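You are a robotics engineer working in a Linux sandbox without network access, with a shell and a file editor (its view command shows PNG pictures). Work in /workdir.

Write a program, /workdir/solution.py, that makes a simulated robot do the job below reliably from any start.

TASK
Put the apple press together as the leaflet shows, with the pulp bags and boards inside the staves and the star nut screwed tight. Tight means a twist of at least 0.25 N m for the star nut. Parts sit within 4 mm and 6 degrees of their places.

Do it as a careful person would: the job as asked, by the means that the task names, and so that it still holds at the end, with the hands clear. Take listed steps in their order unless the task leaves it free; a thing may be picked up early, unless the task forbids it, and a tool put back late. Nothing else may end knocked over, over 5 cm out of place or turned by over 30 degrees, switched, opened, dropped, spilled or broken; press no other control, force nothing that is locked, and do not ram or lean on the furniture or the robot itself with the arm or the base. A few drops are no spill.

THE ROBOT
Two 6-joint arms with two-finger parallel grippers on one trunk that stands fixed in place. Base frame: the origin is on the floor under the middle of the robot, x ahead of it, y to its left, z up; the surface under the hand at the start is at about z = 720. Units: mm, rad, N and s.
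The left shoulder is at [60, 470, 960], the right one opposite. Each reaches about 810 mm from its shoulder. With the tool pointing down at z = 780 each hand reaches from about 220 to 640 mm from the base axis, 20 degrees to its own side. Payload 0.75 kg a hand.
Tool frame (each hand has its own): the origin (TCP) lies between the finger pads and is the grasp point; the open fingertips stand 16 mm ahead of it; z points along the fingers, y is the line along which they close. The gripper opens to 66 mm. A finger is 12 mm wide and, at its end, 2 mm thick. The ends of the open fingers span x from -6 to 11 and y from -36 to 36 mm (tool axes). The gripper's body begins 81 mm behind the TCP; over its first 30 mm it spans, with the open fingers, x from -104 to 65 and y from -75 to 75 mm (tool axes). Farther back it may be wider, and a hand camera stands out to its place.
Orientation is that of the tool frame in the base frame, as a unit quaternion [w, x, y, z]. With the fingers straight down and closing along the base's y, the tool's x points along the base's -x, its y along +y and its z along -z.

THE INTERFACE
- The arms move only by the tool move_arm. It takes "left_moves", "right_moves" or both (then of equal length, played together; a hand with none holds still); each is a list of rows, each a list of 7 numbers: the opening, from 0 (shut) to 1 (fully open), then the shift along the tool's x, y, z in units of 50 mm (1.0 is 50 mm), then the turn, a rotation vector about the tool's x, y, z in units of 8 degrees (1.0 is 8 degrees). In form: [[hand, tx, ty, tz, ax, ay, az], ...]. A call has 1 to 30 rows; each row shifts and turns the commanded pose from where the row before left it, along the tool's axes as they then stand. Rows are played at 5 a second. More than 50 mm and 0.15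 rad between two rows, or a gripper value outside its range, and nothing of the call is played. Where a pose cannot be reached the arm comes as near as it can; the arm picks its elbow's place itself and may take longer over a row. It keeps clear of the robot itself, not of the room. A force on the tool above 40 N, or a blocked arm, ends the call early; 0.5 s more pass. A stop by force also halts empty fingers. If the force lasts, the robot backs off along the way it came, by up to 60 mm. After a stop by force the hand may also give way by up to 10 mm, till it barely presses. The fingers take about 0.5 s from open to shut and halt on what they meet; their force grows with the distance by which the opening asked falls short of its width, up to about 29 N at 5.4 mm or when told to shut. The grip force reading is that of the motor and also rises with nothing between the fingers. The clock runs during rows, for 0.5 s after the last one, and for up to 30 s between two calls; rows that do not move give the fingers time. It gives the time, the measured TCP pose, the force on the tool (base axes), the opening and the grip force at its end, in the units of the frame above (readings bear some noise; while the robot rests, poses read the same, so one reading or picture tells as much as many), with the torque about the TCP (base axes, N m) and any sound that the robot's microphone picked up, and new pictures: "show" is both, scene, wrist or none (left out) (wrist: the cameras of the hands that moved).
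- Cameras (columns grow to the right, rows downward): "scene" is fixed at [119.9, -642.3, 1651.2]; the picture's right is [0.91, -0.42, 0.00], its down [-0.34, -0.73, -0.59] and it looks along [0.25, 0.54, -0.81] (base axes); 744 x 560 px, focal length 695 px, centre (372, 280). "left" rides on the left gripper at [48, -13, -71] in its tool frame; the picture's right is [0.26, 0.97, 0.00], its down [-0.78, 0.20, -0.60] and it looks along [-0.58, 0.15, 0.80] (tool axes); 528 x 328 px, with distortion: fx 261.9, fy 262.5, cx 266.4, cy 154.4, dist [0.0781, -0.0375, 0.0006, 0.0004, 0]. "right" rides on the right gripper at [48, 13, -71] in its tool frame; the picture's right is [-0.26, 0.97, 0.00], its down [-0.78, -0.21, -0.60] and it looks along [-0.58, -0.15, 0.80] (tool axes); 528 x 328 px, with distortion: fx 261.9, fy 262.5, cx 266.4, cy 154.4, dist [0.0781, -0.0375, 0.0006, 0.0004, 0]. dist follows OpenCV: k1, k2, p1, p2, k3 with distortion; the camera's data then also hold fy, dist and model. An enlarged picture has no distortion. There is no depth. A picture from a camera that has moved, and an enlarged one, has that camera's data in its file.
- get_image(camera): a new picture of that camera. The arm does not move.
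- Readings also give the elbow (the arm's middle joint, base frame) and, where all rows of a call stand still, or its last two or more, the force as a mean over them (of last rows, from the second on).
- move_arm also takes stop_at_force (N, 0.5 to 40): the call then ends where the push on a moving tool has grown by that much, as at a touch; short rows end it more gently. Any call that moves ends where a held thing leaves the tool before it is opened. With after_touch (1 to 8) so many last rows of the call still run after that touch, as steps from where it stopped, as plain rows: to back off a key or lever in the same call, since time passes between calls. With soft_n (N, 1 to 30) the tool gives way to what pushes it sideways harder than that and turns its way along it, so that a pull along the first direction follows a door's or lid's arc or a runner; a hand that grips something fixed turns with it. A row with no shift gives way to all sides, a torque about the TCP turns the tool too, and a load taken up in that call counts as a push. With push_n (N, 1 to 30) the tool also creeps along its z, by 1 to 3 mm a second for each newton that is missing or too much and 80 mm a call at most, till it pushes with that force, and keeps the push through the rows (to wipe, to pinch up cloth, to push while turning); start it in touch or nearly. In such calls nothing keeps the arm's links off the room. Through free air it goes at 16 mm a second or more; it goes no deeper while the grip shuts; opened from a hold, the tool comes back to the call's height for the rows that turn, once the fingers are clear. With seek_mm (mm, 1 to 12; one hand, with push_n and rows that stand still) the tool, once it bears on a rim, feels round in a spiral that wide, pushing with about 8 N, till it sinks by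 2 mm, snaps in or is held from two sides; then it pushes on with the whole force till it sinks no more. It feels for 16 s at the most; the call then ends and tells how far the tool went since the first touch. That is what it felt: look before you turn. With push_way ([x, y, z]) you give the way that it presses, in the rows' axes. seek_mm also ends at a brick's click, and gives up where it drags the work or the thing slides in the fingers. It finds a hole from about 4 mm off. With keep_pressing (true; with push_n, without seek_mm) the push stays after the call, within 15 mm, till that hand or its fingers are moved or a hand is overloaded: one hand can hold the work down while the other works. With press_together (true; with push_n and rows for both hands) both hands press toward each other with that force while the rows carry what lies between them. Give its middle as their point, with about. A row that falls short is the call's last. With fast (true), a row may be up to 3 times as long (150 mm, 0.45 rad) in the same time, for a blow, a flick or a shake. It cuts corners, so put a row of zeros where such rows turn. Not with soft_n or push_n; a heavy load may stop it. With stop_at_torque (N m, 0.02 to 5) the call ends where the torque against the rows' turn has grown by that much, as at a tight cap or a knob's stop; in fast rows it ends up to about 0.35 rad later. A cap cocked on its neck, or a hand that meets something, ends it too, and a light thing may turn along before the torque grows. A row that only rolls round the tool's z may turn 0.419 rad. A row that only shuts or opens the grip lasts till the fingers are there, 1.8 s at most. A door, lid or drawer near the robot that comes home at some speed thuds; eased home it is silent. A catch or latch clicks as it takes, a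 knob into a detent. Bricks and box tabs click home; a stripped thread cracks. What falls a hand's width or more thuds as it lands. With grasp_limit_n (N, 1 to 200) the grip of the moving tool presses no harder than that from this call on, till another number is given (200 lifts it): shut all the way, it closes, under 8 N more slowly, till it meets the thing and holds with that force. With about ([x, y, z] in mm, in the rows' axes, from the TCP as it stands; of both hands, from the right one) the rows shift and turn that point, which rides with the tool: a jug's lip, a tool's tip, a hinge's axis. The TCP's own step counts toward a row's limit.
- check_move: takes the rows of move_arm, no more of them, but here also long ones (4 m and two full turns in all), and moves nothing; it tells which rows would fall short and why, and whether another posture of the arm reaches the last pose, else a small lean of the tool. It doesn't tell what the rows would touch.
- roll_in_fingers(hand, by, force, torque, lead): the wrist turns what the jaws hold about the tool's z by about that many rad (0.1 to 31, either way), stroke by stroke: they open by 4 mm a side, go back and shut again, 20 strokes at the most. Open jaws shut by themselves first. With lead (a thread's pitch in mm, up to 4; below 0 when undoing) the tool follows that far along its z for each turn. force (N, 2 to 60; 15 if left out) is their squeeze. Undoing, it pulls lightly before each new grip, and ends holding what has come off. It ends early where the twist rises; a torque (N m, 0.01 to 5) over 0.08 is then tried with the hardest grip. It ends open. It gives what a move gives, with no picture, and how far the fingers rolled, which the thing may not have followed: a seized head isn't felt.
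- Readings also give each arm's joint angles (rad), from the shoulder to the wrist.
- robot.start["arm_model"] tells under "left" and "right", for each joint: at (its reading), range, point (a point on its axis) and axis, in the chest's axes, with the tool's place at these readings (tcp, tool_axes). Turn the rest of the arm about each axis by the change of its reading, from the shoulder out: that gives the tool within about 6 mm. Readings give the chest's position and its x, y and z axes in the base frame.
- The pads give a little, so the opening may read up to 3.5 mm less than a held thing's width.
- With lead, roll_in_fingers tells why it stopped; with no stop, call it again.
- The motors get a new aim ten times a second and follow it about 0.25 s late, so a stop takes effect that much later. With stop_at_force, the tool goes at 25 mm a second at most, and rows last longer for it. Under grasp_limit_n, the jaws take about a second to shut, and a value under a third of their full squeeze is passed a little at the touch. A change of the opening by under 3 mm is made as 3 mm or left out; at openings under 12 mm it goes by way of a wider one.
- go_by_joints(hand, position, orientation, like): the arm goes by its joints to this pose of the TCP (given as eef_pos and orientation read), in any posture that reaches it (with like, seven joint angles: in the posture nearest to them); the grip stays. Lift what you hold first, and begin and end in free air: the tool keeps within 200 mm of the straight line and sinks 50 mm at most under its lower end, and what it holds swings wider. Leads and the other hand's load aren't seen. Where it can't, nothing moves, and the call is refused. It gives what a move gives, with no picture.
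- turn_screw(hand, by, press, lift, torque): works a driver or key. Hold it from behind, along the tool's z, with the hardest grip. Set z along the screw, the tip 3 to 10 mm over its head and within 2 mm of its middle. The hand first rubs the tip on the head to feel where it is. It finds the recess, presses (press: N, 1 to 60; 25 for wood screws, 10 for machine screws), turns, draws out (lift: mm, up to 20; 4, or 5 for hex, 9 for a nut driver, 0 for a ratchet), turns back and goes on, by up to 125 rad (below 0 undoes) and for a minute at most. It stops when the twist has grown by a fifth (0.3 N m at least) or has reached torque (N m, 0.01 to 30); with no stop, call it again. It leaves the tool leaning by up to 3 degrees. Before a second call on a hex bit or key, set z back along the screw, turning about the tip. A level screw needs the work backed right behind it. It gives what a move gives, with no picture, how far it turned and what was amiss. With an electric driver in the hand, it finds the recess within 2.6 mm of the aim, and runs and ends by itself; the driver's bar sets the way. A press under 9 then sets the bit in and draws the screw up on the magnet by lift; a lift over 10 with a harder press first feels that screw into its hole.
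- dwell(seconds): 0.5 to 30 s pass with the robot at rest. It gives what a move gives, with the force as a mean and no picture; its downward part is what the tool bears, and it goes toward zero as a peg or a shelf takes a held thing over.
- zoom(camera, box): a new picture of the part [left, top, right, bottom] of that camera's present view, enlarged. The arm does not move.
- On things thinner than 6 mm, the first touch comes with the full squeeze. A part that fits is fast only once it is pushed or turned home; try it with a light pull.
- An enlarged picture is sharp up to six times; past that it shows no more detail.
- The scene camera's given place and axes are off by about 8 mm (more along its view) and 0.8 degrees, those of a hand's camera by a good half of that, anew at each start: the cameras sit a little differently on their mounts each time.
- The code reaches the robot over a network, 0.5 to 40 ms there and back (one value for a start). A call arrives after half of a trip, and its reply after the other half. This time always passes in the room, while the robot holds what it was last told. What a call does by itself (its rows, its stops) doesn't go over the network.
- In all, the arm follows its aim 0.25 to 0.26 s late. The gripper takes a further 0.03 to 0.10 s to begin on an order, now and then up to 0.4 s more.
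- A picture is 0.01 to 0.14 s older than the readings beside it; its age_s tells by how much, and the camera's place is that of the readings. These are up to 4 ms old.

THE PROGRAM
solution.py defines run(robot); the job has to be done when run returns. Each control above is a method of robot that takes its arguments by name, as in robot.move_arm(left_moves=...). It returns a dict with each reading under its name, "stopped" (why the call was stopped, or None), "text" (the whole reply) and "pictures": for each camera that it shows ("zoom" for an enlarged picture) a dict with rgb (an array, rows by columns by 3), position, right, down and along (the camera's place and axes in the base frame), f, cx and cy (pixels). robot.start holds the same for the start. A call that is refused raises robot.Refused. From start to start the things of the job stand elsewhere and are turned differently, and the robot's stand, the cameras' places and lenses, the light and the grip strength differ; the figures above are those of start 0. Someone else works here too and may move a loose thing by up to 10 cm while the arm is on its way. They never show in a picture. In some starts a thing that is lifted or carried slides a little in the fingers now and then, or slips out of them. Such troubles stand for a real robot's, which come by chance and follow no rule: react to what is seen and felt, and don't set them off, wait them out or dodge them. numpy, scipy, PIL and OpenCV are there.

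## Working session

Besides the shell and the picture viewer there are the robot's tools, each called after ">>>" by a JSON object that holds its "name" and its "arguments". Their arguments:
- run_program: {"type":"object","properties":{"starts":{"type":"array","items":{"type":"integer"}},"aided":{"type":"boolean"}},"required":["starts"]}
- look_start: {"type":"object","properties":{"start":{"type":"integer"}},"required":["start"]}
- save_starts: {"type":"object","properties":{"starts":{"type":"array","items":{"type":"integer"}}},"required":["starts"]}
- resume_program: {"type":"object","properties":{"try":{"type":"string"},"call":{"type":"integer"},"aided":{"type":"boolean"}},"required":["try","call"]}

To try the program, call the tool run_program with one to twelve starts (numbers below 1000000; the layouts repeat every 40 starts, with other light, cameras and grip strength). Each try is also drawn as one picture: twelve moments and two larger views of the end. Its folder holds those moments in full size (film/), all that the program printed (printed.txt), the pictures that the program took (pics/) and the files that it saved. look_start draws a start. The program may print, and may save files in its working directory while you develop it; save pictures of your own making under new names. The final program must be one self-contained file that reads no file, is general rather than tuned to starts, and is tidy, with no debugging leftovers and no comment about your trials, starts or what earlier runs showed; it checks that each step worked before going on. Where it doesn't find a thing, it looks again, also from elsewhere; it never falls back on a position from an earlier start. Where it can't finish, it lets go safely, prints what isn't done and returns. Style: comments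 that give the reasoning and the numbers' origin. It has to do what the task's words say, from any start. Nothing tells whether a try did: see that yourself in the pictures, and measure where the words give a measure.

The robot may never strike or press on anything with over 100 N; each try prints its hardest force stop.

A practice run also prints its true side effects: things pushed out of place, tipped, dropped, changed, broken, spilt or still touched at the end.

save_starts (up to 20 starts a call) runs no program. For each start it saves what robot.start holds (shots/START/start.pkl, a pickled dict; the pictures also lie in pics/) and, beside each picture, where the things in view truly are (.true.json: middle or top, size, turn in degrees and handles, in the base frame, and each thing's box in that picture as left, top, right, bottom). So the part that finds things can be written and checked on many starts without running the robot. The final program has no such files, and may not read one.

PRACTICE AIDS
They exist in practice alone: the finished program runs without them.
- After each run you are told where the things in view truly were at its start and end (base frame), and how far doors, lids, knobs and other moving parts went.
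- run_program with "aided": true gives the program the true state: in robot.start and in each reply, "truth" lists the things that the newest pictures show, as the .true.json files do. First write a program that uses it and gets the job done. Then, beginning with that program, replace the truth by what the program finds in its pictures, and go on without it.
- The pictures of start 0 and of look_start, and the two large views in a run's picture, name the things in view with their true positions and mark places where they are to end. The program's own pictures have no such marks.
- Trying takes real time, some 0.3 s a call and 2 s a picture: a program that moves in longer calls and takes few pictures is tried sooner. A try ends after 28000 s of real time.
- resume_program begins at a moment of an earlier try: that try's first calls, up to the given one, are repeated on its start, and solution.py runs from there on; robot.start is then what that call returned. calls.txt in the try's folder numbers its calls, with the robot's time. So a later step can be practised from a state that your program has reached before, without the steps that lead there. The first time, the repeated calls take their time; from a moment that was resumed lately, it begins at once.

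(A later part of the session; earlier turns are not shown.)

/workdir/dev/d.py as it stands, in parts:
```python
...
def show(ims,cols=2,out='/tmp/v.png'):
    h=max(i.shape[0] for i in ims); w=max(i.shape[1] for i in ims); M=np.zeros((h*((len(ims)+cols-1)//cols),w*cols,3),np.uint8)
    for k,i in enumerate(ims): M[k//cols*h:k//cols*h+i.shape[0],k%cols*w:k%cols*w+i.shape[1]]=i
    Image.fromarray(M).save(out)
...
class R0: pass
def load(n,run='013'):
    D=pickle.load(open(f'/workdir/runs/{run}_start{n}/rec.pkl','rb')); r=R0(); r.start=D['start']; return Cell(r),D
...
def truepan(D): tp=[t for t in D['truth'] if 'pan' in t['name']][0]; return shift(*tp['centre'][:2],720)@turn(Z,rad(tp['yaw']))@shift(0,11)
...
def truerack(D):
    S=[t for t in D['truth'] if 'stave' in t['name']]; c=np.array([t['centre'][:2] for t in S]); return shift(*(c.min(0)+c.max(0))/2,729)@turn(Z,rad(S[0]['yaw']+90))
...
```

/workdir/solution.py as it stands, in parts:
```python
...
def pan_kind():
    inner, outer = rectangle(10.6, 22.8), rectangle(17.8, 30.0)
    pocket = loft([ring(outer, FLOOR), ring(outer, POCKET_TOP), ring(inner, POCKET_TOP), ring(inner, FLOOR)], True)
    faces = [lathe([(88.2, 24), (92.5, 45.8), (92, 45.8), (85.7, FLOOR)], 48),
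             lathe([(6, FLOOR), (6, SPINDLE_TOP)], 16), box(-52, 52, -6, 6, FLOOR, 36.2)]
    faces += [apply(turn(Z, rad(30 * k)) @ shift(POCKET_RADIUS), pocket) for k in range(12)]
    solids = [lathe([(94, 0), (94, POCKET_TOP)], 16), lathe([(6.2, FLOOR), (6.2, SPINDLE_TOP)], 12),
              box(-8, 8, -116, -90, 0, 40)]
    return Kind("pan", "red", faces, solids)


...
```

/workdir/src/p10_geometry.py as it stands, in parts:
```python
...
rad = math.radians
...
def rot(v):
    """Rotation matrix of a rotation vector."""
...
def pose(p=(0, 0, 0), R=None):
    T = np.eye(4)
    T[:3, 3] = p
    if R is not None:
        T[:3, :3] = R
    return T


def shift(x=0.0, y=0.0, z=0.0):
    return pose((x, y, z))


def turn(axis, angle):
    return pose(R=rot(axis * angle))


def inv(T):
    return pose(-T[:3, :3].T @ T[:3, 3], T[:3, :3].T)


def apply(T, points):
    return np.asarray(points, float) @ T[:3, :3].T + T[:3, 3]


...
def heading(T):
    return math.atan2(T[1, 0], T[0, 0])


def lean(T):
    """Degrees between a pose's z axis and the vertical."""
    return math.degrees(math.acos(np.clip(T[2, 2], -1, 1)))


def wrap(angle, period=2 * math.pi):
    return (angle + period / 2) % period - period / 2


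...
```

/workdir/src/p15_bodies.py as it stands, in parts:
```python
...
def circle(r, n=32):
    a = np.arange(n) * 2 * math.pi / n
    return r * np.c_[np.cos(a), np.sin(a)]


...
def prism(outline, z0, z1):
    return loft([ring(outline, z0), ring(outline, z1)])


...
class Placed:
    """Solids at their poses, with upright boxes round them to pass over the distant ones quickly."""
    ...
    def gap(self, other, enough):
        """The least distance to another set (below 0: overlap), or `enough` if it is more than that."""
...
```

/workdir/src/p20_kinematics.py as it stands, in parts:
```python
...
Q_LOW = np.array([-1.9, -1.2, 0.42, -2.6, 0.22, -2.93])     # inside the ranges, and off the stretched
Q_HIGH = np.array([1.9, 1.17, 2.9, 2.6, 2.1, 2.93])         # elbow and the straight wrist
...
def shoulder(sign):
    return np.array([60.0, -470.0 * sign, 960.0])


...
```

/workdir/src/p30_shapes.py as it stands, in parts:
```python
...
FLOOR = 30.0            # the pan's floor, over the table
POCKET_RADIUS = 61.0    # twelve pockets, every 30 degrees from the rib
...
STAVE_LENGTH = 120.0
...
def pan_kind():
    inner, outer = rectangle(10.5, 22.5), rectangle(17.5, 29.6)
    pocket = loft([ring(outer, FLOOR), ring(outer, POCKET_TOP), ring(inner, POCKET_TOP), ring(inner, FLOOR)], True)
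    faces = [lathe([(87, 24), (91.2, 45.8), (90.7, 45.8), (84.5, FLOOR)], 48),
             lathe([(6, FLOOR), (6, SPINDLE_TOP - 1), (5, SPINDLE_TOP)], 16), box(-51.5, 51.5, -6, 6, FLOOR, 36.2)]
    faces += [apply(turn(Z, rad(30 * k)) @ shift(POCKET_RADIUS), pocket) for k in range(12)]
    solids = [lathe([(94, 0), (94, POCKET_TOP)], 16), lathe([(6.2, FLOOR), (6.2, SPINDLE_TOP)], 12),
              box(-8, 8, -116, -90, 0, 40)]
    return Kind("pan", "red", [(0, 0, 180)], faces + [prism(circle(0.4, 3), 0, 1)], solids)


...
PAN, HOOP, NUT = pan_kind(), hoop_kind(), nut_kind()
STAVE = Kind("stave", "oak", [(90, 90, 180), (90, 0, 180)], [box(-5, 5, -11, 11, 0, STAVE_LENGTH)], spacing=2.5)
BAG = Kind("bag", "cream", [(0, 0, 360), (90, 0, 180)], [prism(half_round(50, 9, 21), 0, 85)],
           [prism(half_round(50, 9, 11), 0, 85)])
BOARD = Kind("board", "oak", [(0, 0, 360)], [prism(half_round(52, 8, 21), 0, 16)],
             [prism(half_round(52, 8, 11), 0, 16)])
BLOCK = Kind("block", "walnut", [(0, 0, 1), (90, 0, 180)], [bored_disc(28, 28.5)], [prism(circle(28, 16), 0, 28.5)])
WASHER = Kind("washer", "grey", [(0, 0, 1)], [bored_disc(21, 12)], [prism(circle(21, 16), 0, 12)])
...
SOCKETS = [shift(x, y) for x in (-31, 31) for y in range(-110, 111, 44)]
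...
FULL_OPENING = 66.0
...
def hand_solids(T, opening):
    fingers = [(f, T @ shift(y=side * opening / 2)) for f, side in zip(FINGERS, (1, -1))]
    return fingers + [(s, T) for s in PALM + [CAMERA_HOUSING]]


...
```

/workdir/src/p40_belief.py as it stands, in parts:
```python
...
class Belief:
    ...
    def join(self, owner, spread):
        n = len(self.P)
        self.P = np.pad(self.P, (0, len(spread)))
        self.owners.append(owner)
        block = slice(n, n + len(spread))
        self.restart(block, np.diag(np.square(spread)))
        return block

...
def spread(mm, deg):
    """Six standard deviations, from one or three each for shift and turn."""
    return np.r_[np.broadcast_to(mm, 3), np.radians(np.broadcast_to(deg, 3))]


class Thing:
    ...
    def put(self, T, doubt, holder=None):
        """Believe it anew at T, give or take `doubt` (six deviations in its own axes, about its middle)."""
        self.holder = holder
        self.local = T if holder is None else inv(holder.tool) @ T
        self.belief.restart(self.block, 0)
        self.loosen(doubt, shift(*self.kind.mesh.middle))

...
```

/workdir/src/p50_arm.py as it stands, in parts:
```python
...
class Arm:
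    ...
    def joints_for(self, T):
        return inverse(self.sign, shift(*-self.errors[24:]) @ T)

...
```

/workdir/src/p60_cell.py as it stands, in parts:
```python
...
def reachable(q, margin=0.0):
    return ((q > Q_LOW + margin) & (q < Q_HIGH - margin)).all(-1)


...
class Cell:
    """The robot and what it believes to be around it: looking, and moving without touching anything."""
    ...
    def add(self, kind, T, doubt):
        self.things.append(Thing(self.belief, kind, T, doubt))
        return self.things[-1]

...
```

View /tmp/w.png

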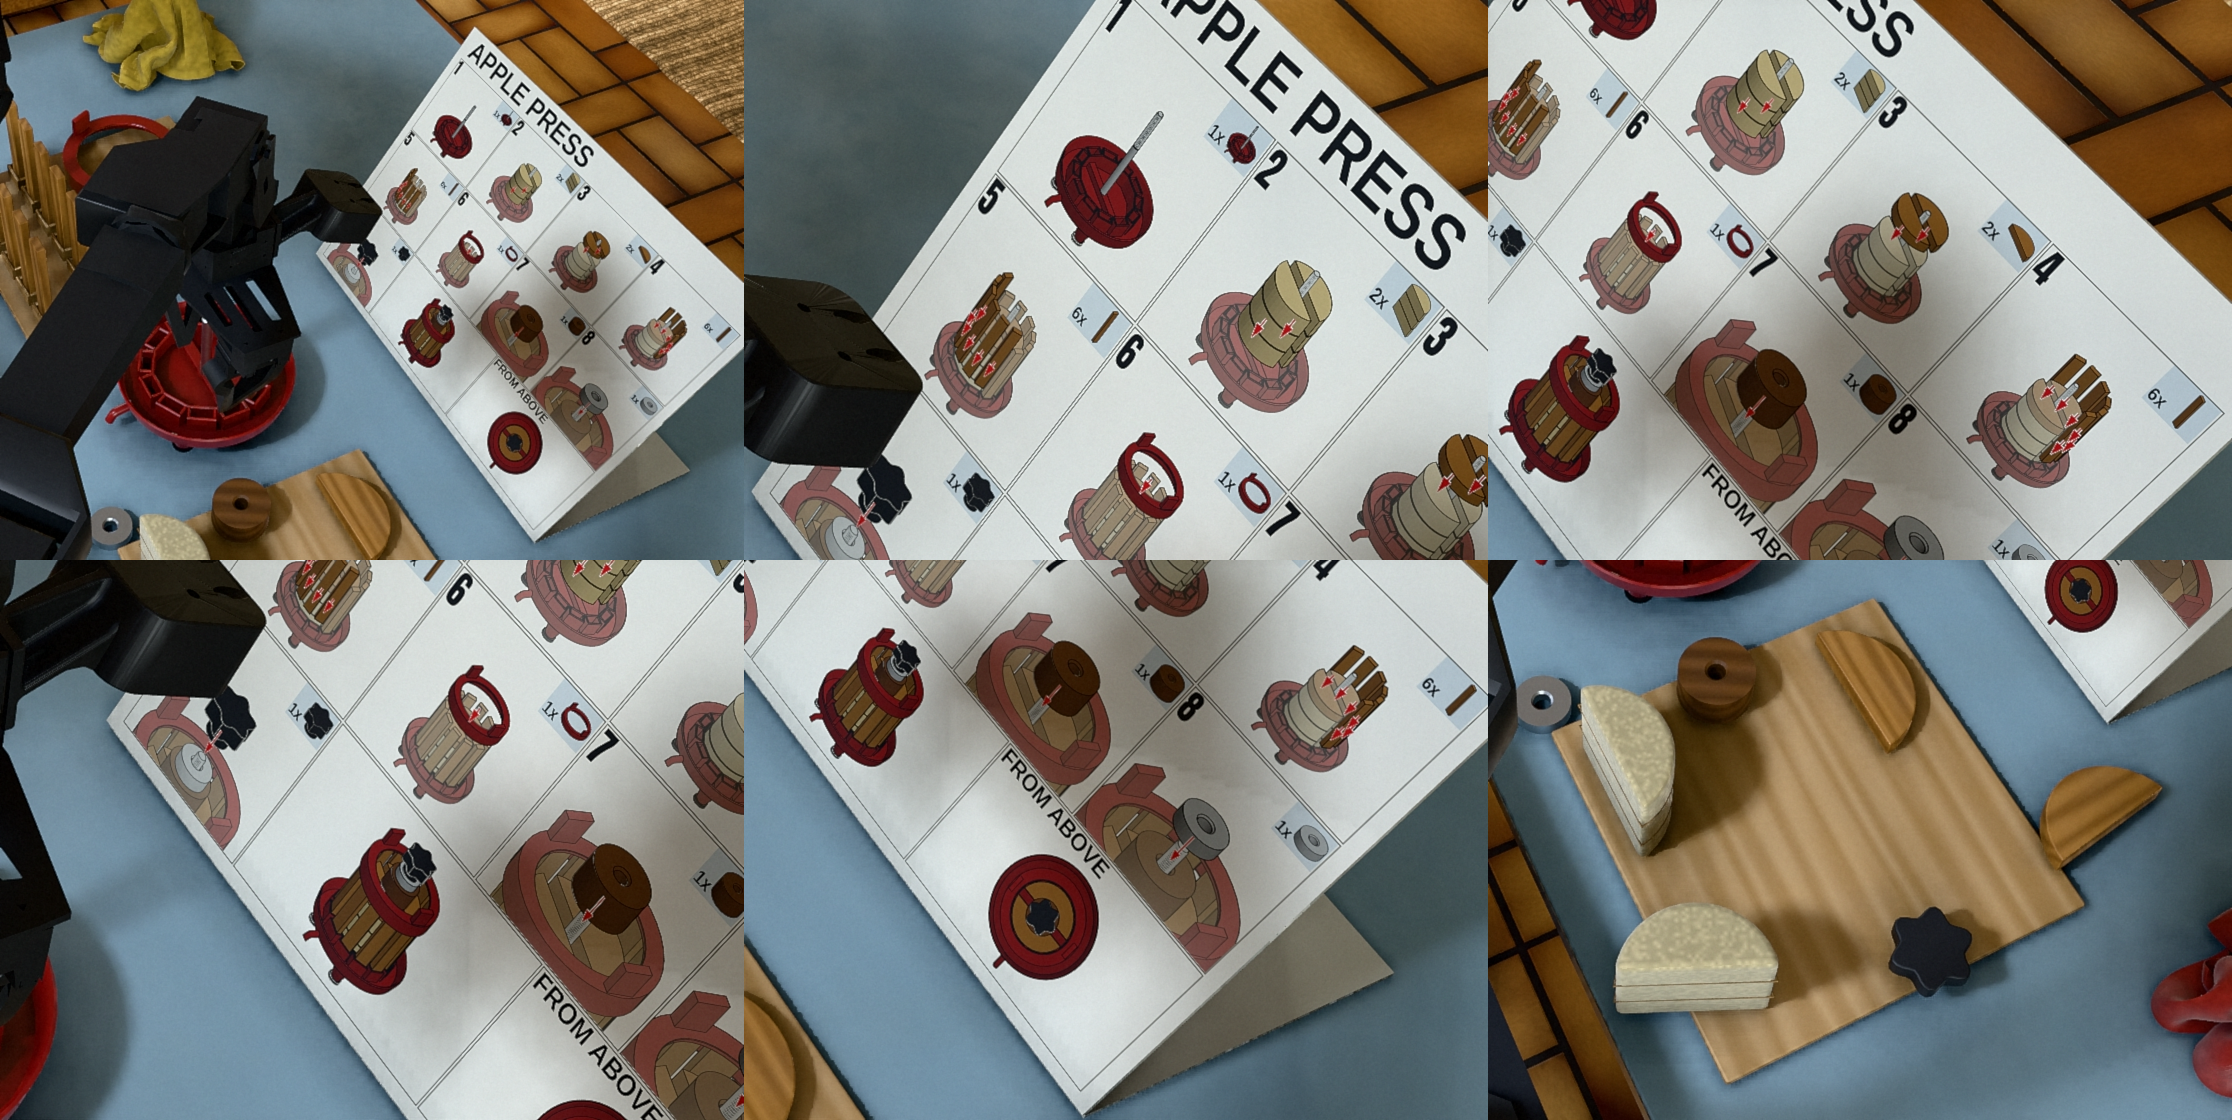

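```bash
cd /workdir; cat dev/shape.py | head -70; python - <<'E'
exec(open('/workdir/dev/d.py').read())
D=pickle.load(open('/workdir/runs/009_start0/cal.pkl','rb'))['D']
show([cv2.resize(D[i]['pic']['rgb'],None,fx=1.5,fy=1.5,interpolation=cv2.INTER_CUBIC) for i in (20,21,22,23)],2)
E
```

```text
exec(open('/workdir/dev/cal9.py').read().rsplit("\nif __name__",1)[0])
CAL=pickle.load(open('/workdir/dev/cal9.pkl','rb')); D=pickle.load(open('/workdir/runs/009_start0/cal.pkl','rb'))['D']
def pics_of(what):
    out=[]
    for d in D:
        if d['what']==what:
            p=Pic(d['pic']); p.d=d; p.T=camera(d['side'],qq(d['read'],d['side']),CAL[d['side']]); p.T0=p.T.copy(); out.append(p)
    return out
def fitshape(pics,build,par,free,Rs=(24,16,10,6,4,3),cam=(0.6,0.002),prior=5.):
    for R in Rs:
        m=build(par); dP=[]
        for f in free:
            for e in (1e-2,-1e-2):
                m2=build({**par,f:par[f]+e})
                if len(m2.points)==len(m.points): break
            dP.append((m2.points-m.points)/e if len(m2.points)==len(m.points) else 0*m.points)
        dP=np.array(dP); nf=len(free); Ms=[measure(p,m,inv(p.T),[],R) for p in pics]; x=np.zeros(nf); Pc=np.diag([cam[0]**-2]*3+[cam[1]**-2]*3)
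        for sig in np.geomspace(R/2,max(R/6,0.8),6):
            H=np.eye(nf)/prior**2; b=-x/prior**2; keep=[]; sc=[]
            for p,M in zip(pics,Ms):
                Tc=inv(p.T); P=apply(Tc,m.points[M['k']]+np.tensordot(x,dP[:,M['k']],1)); r,w=soft(M,p.px(P),sig); a=jac(p,P,M['n']); sc.append(w.sum()/M['w'].sum()); w=w/sig**2*0.2
                Jc=np.c_[a,np.cross(P,a)]; Jp=np.einsum('ni,fni->nf',a@Tc[:3,:3],dP[:,M['k']]); E=inv(p.T)@p.T0
                Hc=np.linalg.inv(Jc.T@(Jc*w[:,None])+Pc); B=Jc.T@(Jp*w[:,None]); bc=Jc.T@(w*r)-Pc@np.r_[E[:3,3],rotvec(E)]
                H+=Jp.T@(Jp*w[:,None])-B.T@Hc@B; b+=Jp.T@(w*r)-B.T@Hc@bc; keep.append((Hc,B,bc))
            d=np.linalg.solve(H,b); x+=d
            for p,(Hc,B,bc) in zip(pics,keep): e=Hc@(bc-B@d); p.T=p.T@inv(pose(e[:3],rot(e[3:])))
        for f,v in zip(free,x): par[f]+=v
    print({k:round(float(v),2) for k,v in par.items()},np.round(sc,2))
def placed(p,*S,spacing=2.): T=shift(p['x'],p['y'],p['z'])@turn(Z,rad(p.get('yaw',0))); return Mesh(*[apply(T,s) for s in S],spacing=spacing)
def dee(r,d,n=20,cut=0):
    a=np.linspace(math.asin((d+cut)/r),math.pi-math.asin((d+cut)/r),n); o=r*np.c_[np.cos(a),np.sin(a)]
    return np.r_[[[o[0,0],d]],o,[[o[-1,0],d]]] if cut else o
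def star(r0,r1,n=36,r2=0): a=np.arange(n)*2*math.pi/n; return ((r0+r1*np.cos(6*a)+r2*np.cos(12*a))*[np.cos(a),np.sin(a)]).T
ringm=lambda p:placed(p,lathe([(p['r'],0),(p['r'],p['h']),(p['rc'],p['h']),(p['ri'],p['h']-p['c']),(p['ri'],0)],32,True))
deem=lambda p:placed(p,prism(dee(p['r'],p['d']),0,p['h']))
nutm=lambda p:placed(p,prism(star(p['r0'],p['r1'],36,p['r2']),p['h0'],p['h']),lathe([(p['rh'],0),(p['rh'],p['h0'])],24))
def hoopm(p): return placed(p,lathe([(p['r'],0),(p['r'],p['h']),(p['ri'],p['h']),(p['ri'],p['h2']),(p['rs'],p['h2']),(p['rs'],0)],48,True),*[apply(shift(s*p['rl']),prism(rectangle(p['lt'],p['lw']),p['h'],p['top'])) for s in(1,-1)])
J=dict(block=(ringm,dict(x=414,y=-178,z=729,r=25,h=30,rc=8,ri=6.5,c=1.5),'x y r h rc ri c'),
 washer=(ringm,dict(x=294,y=-139,z=720,r=18,h=14,rc=8,ri=6.5,c=1.5),'x y r h rc ri c'),
 nut=(nutm,dict(x=444,y=-422,z=729,yaw=0,r0=22,r1=3,r2=0,h0=12,h=28,rh=12),'x y yaw r0 r1 r2 h0 h rh'),
 bag=(deem,dict(x=299,y=-243,z=729,yaw=-90,r=50,d=8.5,h=85),'x y z yaw r d h'),
 board=(deem,dict(x=490.5,y=-243,z=729,yaw=-90,r=52.5,d=8.5,h=16),'x y z yaw r d h'),
 hoop=(hoopm,dict(x=513,y=311,z=729,yaw=115,r=72.5,h=20,ri=55,h2=16,rs=69,rl=64,lt=8,lw=24,top=45),'x y z yaw r h ri h2 rl lt lw top'))
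if __name__=='__main__':
  ims=[]
  for w,(b,p,fr) in J.items():
    pics=pics_of(w); print(w)
    if w in('block','washer','nut'):
        O=[];Dr=[]
        best=None
        for dx in np.arange(-12,13,6):
          for dy in np.arange(-12,13,6):
            for yaw in ((0,20,40) if w=='nut' else (0,)):
              pp={**p,'x':p['x']+dx,'y':p['y']+dy,'yaw':yaw}; m=b(pp); sc=0
              for pc in pics[::2]: M=measure(pc,m,inv(pc.T),[],16); sc+=soft(M,pc.px(apply(inv(pc.T),m.points[M['k']])),8)[1].sum()
              if best is None or sc>best[0]: best=(sc,pp)
        p=best[1]
    fitshape(pics,b,p,fr.split()[:3],(24,16)); fitshape(pics,b,p,fr.split()); m=b(p)
    ims+=[draw(pics[k],[(m,np.eye(4))],1)[:,40:490] for k in (0,2,4,6)]
  show(ims,4)
```

View /tmp/v.png

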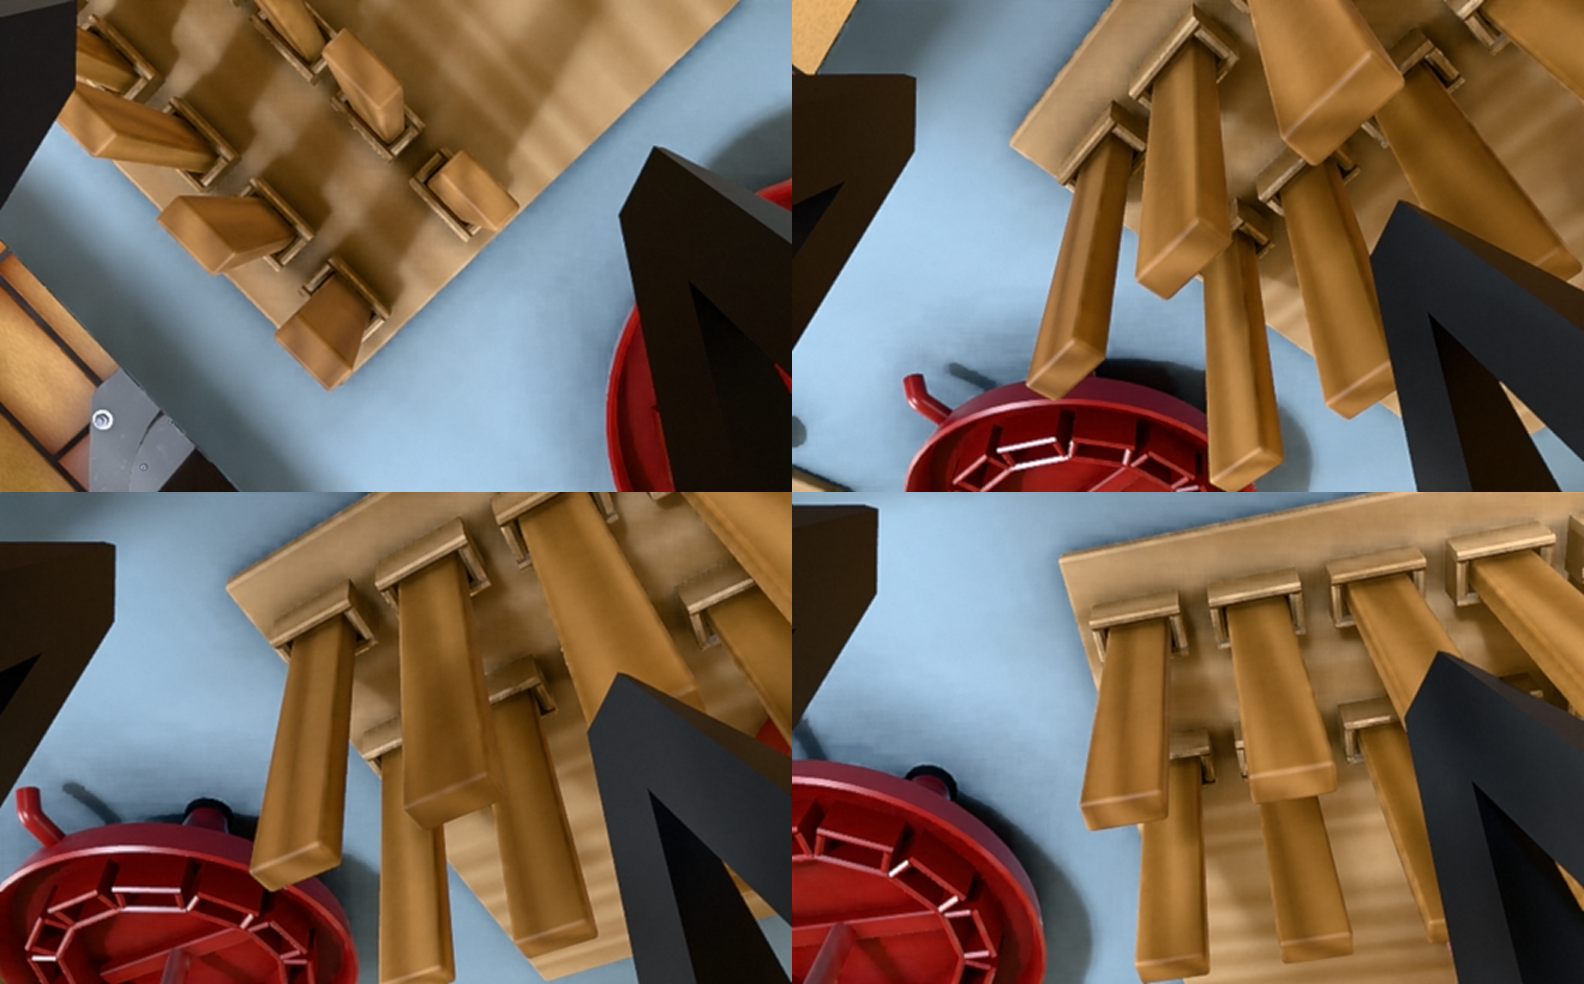

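```bash
cd /workdir; python - <<'E'
import re
s=open('src/p30_shapes.py').read()
s=s.replace("faces + [prism(circle(0.4, 3), 0, 1)], solids)","faces, solids)")
open('src/p30_shapes.py','w').write(s)
E
cat > src/p70_grasps.py <<'E'


# ------------------------------------------------------------------ grasps

PAD = np.array([3.0, 0.0, 10.0])    # the middle of the finger pads, in the tool's axes
BACK = 42.0                         # mm that the open hand comes in and draws off along its fingers


class Grasps:
    """The ways to pinch a kind of thing, and the turns after which the thing is the same as before.

    Each of `lines` is (point between the pads, closing direction, width, cost).  The hand comes from above,
    leaning about the closing direction by each of `tilts` (degrees), and either way round.
    """

    def __init__(self, kind, lines, tilts, period):
        self.symmetries = np.array([turn(Z, rad(a)) for a in range(0, 360, period)])
        body, rows = Placed([(s, np.eye(4)) for s in kind.solids]), []
        for point, closing, width, cost in lines:
            for tilt in tilts:
                ahead = rot(closing * rad(tilt)) @ -Z
                for y in (closing, -closing):
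                    R = np.c_[np.cross(y, ahead), y, ahead]
                    G = pose(point - R @ PAD, R)
                    if Placed(hand_solids(G, width)[2:]).gap(body, 6) >= 6:
                        rows.append((G, width, cost))
        self.poses, self.widths, self.costs = (np.array(column) for column in zip(*rows))


def half_round_lines(r, flat, z):
    """From flat to round face.  The spindle stands at the flat's middle, so the finger has to go in beside it."""
    lines = []
    for x in (0, 11, -11, 16, -16, 21, -21):
        top = math.sqrt(r * r - max(abs(x) - 3, 0) ** 2)
        lines.append(((x, (top + flat) / 2, z), Y, top - flat, abs(x) / 20))
    return lines


TILTS = range(-80, 81, 8)
GRASPS = {
    STAVE: Grasps(STAVE, [((0, 0, STAVE_LENGTH - 8), X, 10, 0), ((0, 0, STAVE_LENGTH - 8), Y, 22, 0.8)], TILTS, 180),
    BAG: Grasps(BAG, half_round_lines(50, 9, 76), TILTS, 360),
    BOARD: Grasps(BOARD, half_round_lines(52, 8, 9), TILTS, 360),
    BLOCK: Grasps(BLOCK, [((0, 0, 21), X, 56, 0)], TILTS, 15),
    WASHER: Grasps(WASHER, [((0, 0, 8.5), X, 42, 0)], TILTS, 15),
    NUT: Grasps(NUT, [((0, 0, 22), Y, 43, 0), ((0, 0, 22), X, 56, 0.6)], TILTS, 60),
    HOOP: Grasps(HOOP, [((66, 0, 35), X, 7, 0)], TILTS, 180)}


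def strain(q, tools):
    """What speaks against postures: a leaning hand, and joints near their ends or the arm near its full stretch."""
    tilt = np.arccos(np.clip(-tools[..., 2, 2], -1, 1))
    room = np.minimum(q - Q_LOW, Q_HIGH - q)
    cost = 0.5 * tilt ** 2 + (np.maximum(0, 1 - room / [0.2, 0.2, 0.4, 0.4, 0.3, 0.3]) ** 2).sum(-1)
    return np.where(reachable(q, 0.03), cost, np.inf)


class Berth:
    """A pose at which a thing is taken or left, and what each grasp of each arm would cost there.

    `way` are the shifts (base axes) that lead the held thing from there into free air, and `room` is how far
    each open finger stands off the thing.
    """

    def __init__(self, cell, thing, T, way, room):
        self.cell, self.thing, self.T, self.way, self.room = cell, thing, T, [shift(*w) for w in way], room
        self.grasps = GRASPS[thing.kind]
        self.tools = (T @ self.grasps.symmetries)[:, None] @ self.grasps.poses
        self.known = {}

    def survey(self, arm):
        """Postures and their strain for every symmetry and grasp, heedless of obstacles."""
        if arm not in self.known:
            tools = np.array([self.tools, self.tools @ shift(z=-BACK)] + [w @ self.tools for w in self.way])
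            q = arm.joints_for(tools)
            steady = np.abs(q - q[0]).max((0, 3)) < 1.0
            cost = strain(q, tools)
            self.known[arm] = (q, np.where(steady, (cost[0] + cost.max(0)) / 2, np.inf),
                               self.cell.obstacles(arm, but=[self.thing], other_arm=False))
        return self.known[arm]

    def least(self, arm):
        """For each grasp, what it costs at the very least."""
        return self.survey(arm)[1].min(0)

    def cost(self, arm, k):
        """What grasp k costs with the obstacles in mind, and the symmetry to use."""
        if (arm, k) not in self.known:
            q, strains, obstacles = self.survey(arm)
            width, best = self.grasps.widths[k], (np.inf, 0)
            for s in np.argsort(strains[:, k]):
                if strains[s, k] >= best[0]:
                    break
                fingers = 6.0
                for n, posture in enumerate(q[:, s, k]):
                    solids = arm.solids(posture, min(width + 2 * self.room, FULL_OPENING) if n < 2 else width)
                    fingers = Placed(solids[:2]).gap(obstacles, fingers)
                    if fingers < 1 or Placed(solids[2:]).gap(obstacles, 10) < 10:
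                        break
                else:
                    best = min(best, (strains[s, k] + 1.5 * (1 - fingers / 6) ** 2, s))
            self.known[arm, k] = best
        return self.known[arm, k]


class Transfer:
    """The cheapest way for one arm to bring a thing from one berth to another with a single grasp."""

    def __init__(self, arm, source, target, bound=np.inf):
        self.arm, self.source, self.target, self.cost = arm, source, target, np.inf
        grasps = source.grasps
        least = source.least(arm) + target.least(arm) + grasps.costs
        for k in np.argsort(least):
            if least[k] >= min(self.cost, bound):
                break
            there, end = target.cost(arm, k)
            if there < np.inf:
                here, start = source.cost(arm, k)
                if here + there + grasps.costs[k] < self.cost:
                    self.cost, self.width = here + there + grasps.costs[k], grasps.widths[k]
                    # The tool's pose in the thing's axes, and the thing's pose when it is put down.
                    self.grasp = grasps.symmetries[start] @ grasps.poses[k]
                    self.goal = target.T @ grasps.symmetries[end] @ inv(grasps.symmetries[start])
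E
cat > /tmp/plan1.py <<'E'
exec(open('/workdir/dev/d.py').read())
import json
def truth(n): return json.load(open(f'/workdir/shots/{n}/pics/000_scene.true.json'))['things']
for n in range(20):
    tr=truth(n); names=[t['name'] for t in tr]
    r=R0(); r.start=pickle.load(open(f'/workdir/shots/{n}/start.pkl','rb')); c=Cell(r); c.unexplored=[]
    allt={}
    for cam in('scene','left','right'):
        try:
            for t in json.load(open(f'/workdir/shots/{n}/pics/000_{cam}.true.json'))['things']: allt[(t['name'],tuple(t['centre']))]=t
        except Exception as e: pass
    tr=list(allt.values()); S=[t for t in tr if 'stave' in t['name']]; pn=[t for t in tr if 'pan' in t['name']]
    if not pn: print(n,'no pan'); continue
    P=truepan(dict(truth=tr)); K=truerack(dict(truth=tr))
    print(n,len(S),P[:2,3],round(math.degrees(heading(P))),apply(inv(P),K[:3,3])[:2],round(math.degrees(heading(inv(P)@K))),[int(np.linalg.norm(P[:2,3]-shoulder(s)[:2])) for s in(-1,1)])
E
python /tmp/plan1.py
```

```text
0 12 [453. -40.] -90 [-270.  -89.] 92 [643, 582]
1 12 [536.97   7.77] -86 [-282.7   -89.97] 87 [664, 675]
2 12 [440.96  71.96] -85 [-269.08 -114.94] 85 [550, 662]
3 12 [473.97  27.23] -94 [-249.69 -131.71] 97 [606, 647]
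4 12 [ 442.83 -138.09] -80 [-286.89  -45.71] 77 [718, 506]
5 12 [326.99 -96.62] -88 [-274.02  -63.97] 86 [626, 459]
6 12 [524.54  54.6 ] 108 [275.47 -77.37] -103 [623, 700]
7 11 [485.96  73.96] -85 [-262.3   -60.33] 85 [581, 690]
8 12 [430.19 -40.  ] -1 [-30.86 267.  ] 1 [630, 567]
9 12 [457.92 115.34] -83 [-272.85  -79.26] 84 [533, 707]
10 12 [433.92 -39.34] -97 [-251.38 -162.77] 97 [631, 570]
11 12 [ 392.   -191.19] -91 [-275.76  -84.32] 91 [739, 433]
12 12 [ 489.99 -161.62] -88 [-301.18  -82.53] 90 [764, 529]
13 12 [ 357.92 -143.34] -97 [-264.61  -87.82] 97 [681, 442]
14 12 [451.14   3.72] 81 [265.48 137.86] -84 [608, 614]
15 12 [386.96 -32.96] -95 [-252.1  -118.38] 98 [599, 545]
16 12 [432.83 -32.91] -100 [-239.12 -169.43] 100 [626, 574]
17 12 [386.97  79.23] -94 [-256.11  -90.06] 92 [509, 639]
18 12 [545.96 -35.04] -85 [-279.81  -48.25] 88 [700, 652]
19 12 [474.   -91.81] -89 [-270.44  -91.29] 90 [697, 560]
```

```bash
cd /workdir; cat >> dev/d.py <<'E'
import json
def shot_truth(n):
    allt={}
    for cam in('scene','left','right'):
        for t in json.load(open(f'/workdir/shots/{n}/pics/000_{cam}.true.json'))['things']: allt[(t['name'],tuple(t['centre']))]=t
    return dict(truth=list(allt.values()))
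def blank(n):
    r=R0(); r.start=pickle.load(open(f'/workdir/shots/{n}/start.pkl','rb')); c=Cell(r); c.unexplored=[]; return c
E
cat > /tmp/plan1.py <<'E'
exec(open('/workdir/dev/d.py').read())
SHORT=float(sys.argv[1])
for n in (0,1,4,6,11,12,14,18,19,17):
    t0=time.time(); c=blank(n); D=shot_truth(n); P=truepan(D); K=truerack(D); K=P@inv(P)@shift(*K[:3,3])@turn(Z,wrap(heading(K),math.pi))
    sp=spread(1,1); c.add(PAN,P,sp)
    for k,z in((BAG,30),(BOARD,115)):
        for a in(0,180): c.add(k,P@turn(Z,rad(a))@shift(z=z),sp)
    S=[c.add(STAVE,K@T,sp) for T in SOCKETS]; out=[]
    for group in (range(6),range(6,12)):
        todo=list(group)
        while todo:
            src={s:Berth(c,s,s.T,[(0,0,45)],6) for s in S}
            res={}
            for p in todo:
                tg=Berth(c,S[0],P@turn(Z,rad(30*p))@shift(POCKET_RADIUS,0,FLOOR+SHORT),[(0,0,25-SHORT),(0,0,135-SHORT)],3)
                best=None
                for a in c.arms:
                    for s in sorted(S,key=lambda s:(src[s].least(a)+tg.least(a)+tg.grasps.costs).min()):
                        t=Transfer(a,src[s],tg,best.cost if best else np.inf)
                        if t.cost<(best.cost if best else np.inf): best=t
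                res[p]=best
            p=max(todo,key=lambda p:res[p].cost if res[p] else 99); b=res[p]; todo.remove(p)
            if b is None:
                ok=[a.name[0] for a in c.arms if np.isfinite(Berth(c,S[0],P@turn(Z,rad(30*p))@shift(POCKET_RADIUS,0,FLOOR+SHORT),[(0,0,25-SHORT),(0,0,135-SHORT)],3).least(a)).any()]
                s=S[-1]; out.append(f'{p}:--{"".join(ok)}')
            else: s=b.source.thing; out.append(f'{p}:{b.arm.name[0]}{"n" if b.width>15 else ""}{180-lean(b.grasp):.0f}/{b.cost:.1f}')
            S.remove(s); s.put(P@turn(Z,rad(30*p))@shift(POCKET_RADIUS,0,FLOOR),sp)
    print(n,' '.join(out),round(time.time()-t0))
E
python /tmp/plan1.py 0 > /tmp/o0 & python /tmp/plan1.py 8 > /tmp/o8; wait; cat /tmp/o0; echo; cat /tmp/o8
```

```text
0 3:r32/0.8 1:r40/1.3 2:--lr 4:l32/0.7 0:r56/1.2 5:l24/0.5 7:ln16/0.9 8:l32/1.2 11:l40/0.8 10:l32/0.6 6:l24/0.6 9:l24/0.5 1
1 1:--lr 2:--lr 3:--lr 0:r56/1.3 4:l40/0.9 5:l32/0.6 11:l40/1.0 8:ln24/1.0 7:ln64/3.1 6:l32/1.1 9:l32/1.1 10:l32/1.1 1
4 4:rn16/0.9 5:r16/0.3 3:r16/0.3 1:r16/0.4 2:r24/0.5 0:r32/0.3 7:r32/0.9 6:ln56/2.6 8:r48/1.1 10:--lr 9:--lr 11:--r 1
6 1:ln16/0.9 5:l40/0.8 4:l24/0.5 2:l16/0.4 3:l16/0.4 0:l16/0.3 6:--lr 7:--lr 8:--lr 9:l40/0.8 10:l24/0.5 11:l16/0.4 1
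11 2:r0/0.0 1:r0/0.0 3:r0/0.0 5:r0/0.0 4:r8/0.1 0:r16/0.1 7:r16/0.3 6:r24/0.5 8:r24/0.7 9:r32/0.8 10:r40/0.8 11:--r 1
12 4:rn16/0.9 5:r32/0.7 3:r24/0.5 1:r32/0.8 2:r32/1.1 0:r40/0.6 7:ln48/1.8 6:ln64/2.7 8:r64/2.1 9:--lr 10:--r 11:--r 1
14 5:l24/0.5 4:l16/0.3 2:l8/0.3 1:l8/0.3 3:l16/0.3 0:l16/0.2 6:--lr 7:--lr 8:--lr 9:l56/1.3 10:l32/0.6 11:l24/0.5 1
18 1:--r 2:--lr 3:--r 0:r56/1.4 4:l48/1.1 5:l40/0.9 11:l56/1.4 8:ln32/1.1 7:--lr 6:--lr 9:ln64/3.0 10:--lr 1
19 4:rn24/1.1 5:l40/0.8 3:r32/0.7 1:r24/0.5 2:r32/1.7 0:r40/0.5 11:r56/1.4 8:ln32/1.1 7:--lr 9:--lr 10:--lr 6:ln48/2.5 1
17 1:l32/0.8 2:l24/0.7 3:l8/0.2 0:l16/0.1 4:l0/0.1 5:l0/0.0 11:l0/0.1 9:l0/0.0 10:l0/0.0 7:l0/0.0 8:l0/0.0 6:l8/0.0 1

0 3:r32/0.5 1:r40/0.8 2:r40/0.7 0:r56/1.2 4:l32/0.4 5:l24/0.3 7:ln16/0.9 11:l40/0.5 8:l32/0.5 10:l32/0.3 6:l24/0.2 9:l24/0.2 0
1 3:--lr 1:ln48/1.9 0:--lr 2:--lr 4:l40/0.5 5:l32/0.3 8:ln24/1.0 7:ln24/1.8 11:l40/0.7 6:l32/0.4 10:l32/0.4 9:l32/0.4 0
4 4:l48/0.8 5:r16/0.1 3:r16/0.1 0:r16/0.1 1:r24/0.2 2:r16/0.1 7:r32/0.4 6:r32/0.4 8:r40/0.8 11:r56/1.7 10:l56/1.3 9:l48/1.2 1
6 1:ln16/0.9 5:l40/0.5 4:l24/0.3 3:l24/0.2 2:l16/0.2 0:l16/0.2 6:--lr 7:--lr 8:--lr 9:l40/0.5 10:l24/0.3 11:l24/0.2 0
11 0:r0/0.0 1:r0/0.0 2:r0/0.0 3:r0/0.0 4:r8/0.0 5:r16/0.1 6:r16/0.1 8:r24/0.2 7:r24/0.3 9:r32/0.5 10:r40/0.5 11:r48/1.6 0
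12 4:rn16/0.9 5:r32/0.4 3:r24/0.2 1:r32/0.4 2:r32/0.3 0:r40/0.6 7:r40/1.4 6:ln64/2.6 8:r64/1.9 9:--lr 10:--r 11:--r 0
14 5:l24/0.3 2:l16/0.2 4:l16/0.2 1:l16/0.1 0:l16/0.1 3:l16/0.1 7:ln40/1.3 8:--lr 9:l56/1.0 6:l40/1.0 10:l32/0.3 11:l24/0.2 0
18 1:--r 2:--lr 3:--r 0:r56/1.3 4:l48/0.8 5:l40/0.6 8:ln32/1.1 7:ln32/1.8 6:l48/1.3 11:l56/1.1 9:l40/0.8 10:l40/0.9 1
19 4:l48/0.8 5:l40/0.5 3:r32/0.4 1:r24/0.2 2:r24/0.2 0:r40/0.5 8:r32/0.8 7:ln32/1.8 6:l48/1.4 11:l56/1.3 10:l40/0.7 9:l40/0.7 0
17 1:l32/0.5 2:l32/0.4 0:l16/0.1 3:l8/0.1 4:l8/0.0 5:l0/0.0 11:l8/0.0 6:l0/0.0 7:l0/0.0 8:l0/0.0 9:l0/0.0 10:l0/0.0 0
```

```bash
cd /workdir; python - <<'E'
exec(open('/workdir/dev/d.py').read())
import collections,glob
S=collections.defaultdict(collections.Counter)
for f in glob.glob('/workdir/shots/*/pics/*.true.json')+glob.glob('/workdir/runs/*/pics/*.true.json'):
    for t in json.load(open(f))['things']: S[t['name']][tuple(t['size'])]+=1
for k,v in S.items(): print(k,v.most_common(3))
print(t)
D=pickle.load(open('/workdir/runs/009_start0/cal.pkl','rb')); print(D['D'][0].keys(), D['D'][0]['read'].keys())
E
cat runs/013_start0/calls.txt | head -12; ls runs/013_start0 runs/013_start0/pics | head -30; du -sh runs; df -h /workdir | tail -1
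```

```text
apple press pan [((185.0, 207.0, 180.0), 60)]
oak stave [((22.0, 10.0, 120.0), 717)]
basket hoop [((145.0, 145.0, 45.0), 60)]
pulp bag [((99.0, 41.0, 85.0), 63)]
half-round pressing board [((103.0, 44.0, 16.0), 60)]
{'name': 'half-round pressing board', 'centre': [571.0, -193.0, 737.0], 'size': [103.0, 44.0, 16.0], 'yaw': -90.0, 'tilt': 0, 'foot_top_z': [729.0, 745.0]}
dict_keys(['side', 'pic', 'read', 'cmd', 'what']) dict_keys(['stopped', 't', 'left_eef_pos', 'left_orientation', 'left_wrist_force', 'left_wrist_torque', 'left_width', 'left_finger_force', 'left_joint angles', 'left_elbow', 'right_eef_pos', 'right_orientation', 'right_wrist_force', 'right_wrist_torque', 'right_width', 'right_finger_force', 'right_joint angles', 'right_elbow', "left joints allow a turn about the tool's z of", 'chest position', 'chest axes'])
1 0.8 s go_by_joints
2 1.5 s go_by_joints
3 4.8 s move_arm
4 7.4 s move_arm
5 7.4 s get_image
6 7.4 s zoom
7 7.5 s zoom
8 7.5 s zoom
9 11.3 s move_arm
10 11.3 s zoom
11 13.4 s move_arm
12 13.5 s zoom
runs/013_start0:
calls.txt
film
film.png
pics
printed.txt
rec.pkl
solution.py

runs/013_start0/pics:
000_left.json
000_left.png
000_right.json
000_right.png
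000_scene.json
000_scene.png
006_scene.json
006_scene.png
007_zoom.json
007_zoom.png
008_zoom.json
008_zoom.png
009_zoom.json
009_zoom.png
011_zoom.json
011_zoom.png
014_zoom.json
014_zoom.png
016_zoom.json
016_zoom.png
570M	runs
/dev/vda        252G  2.1G   80G   3% /
```

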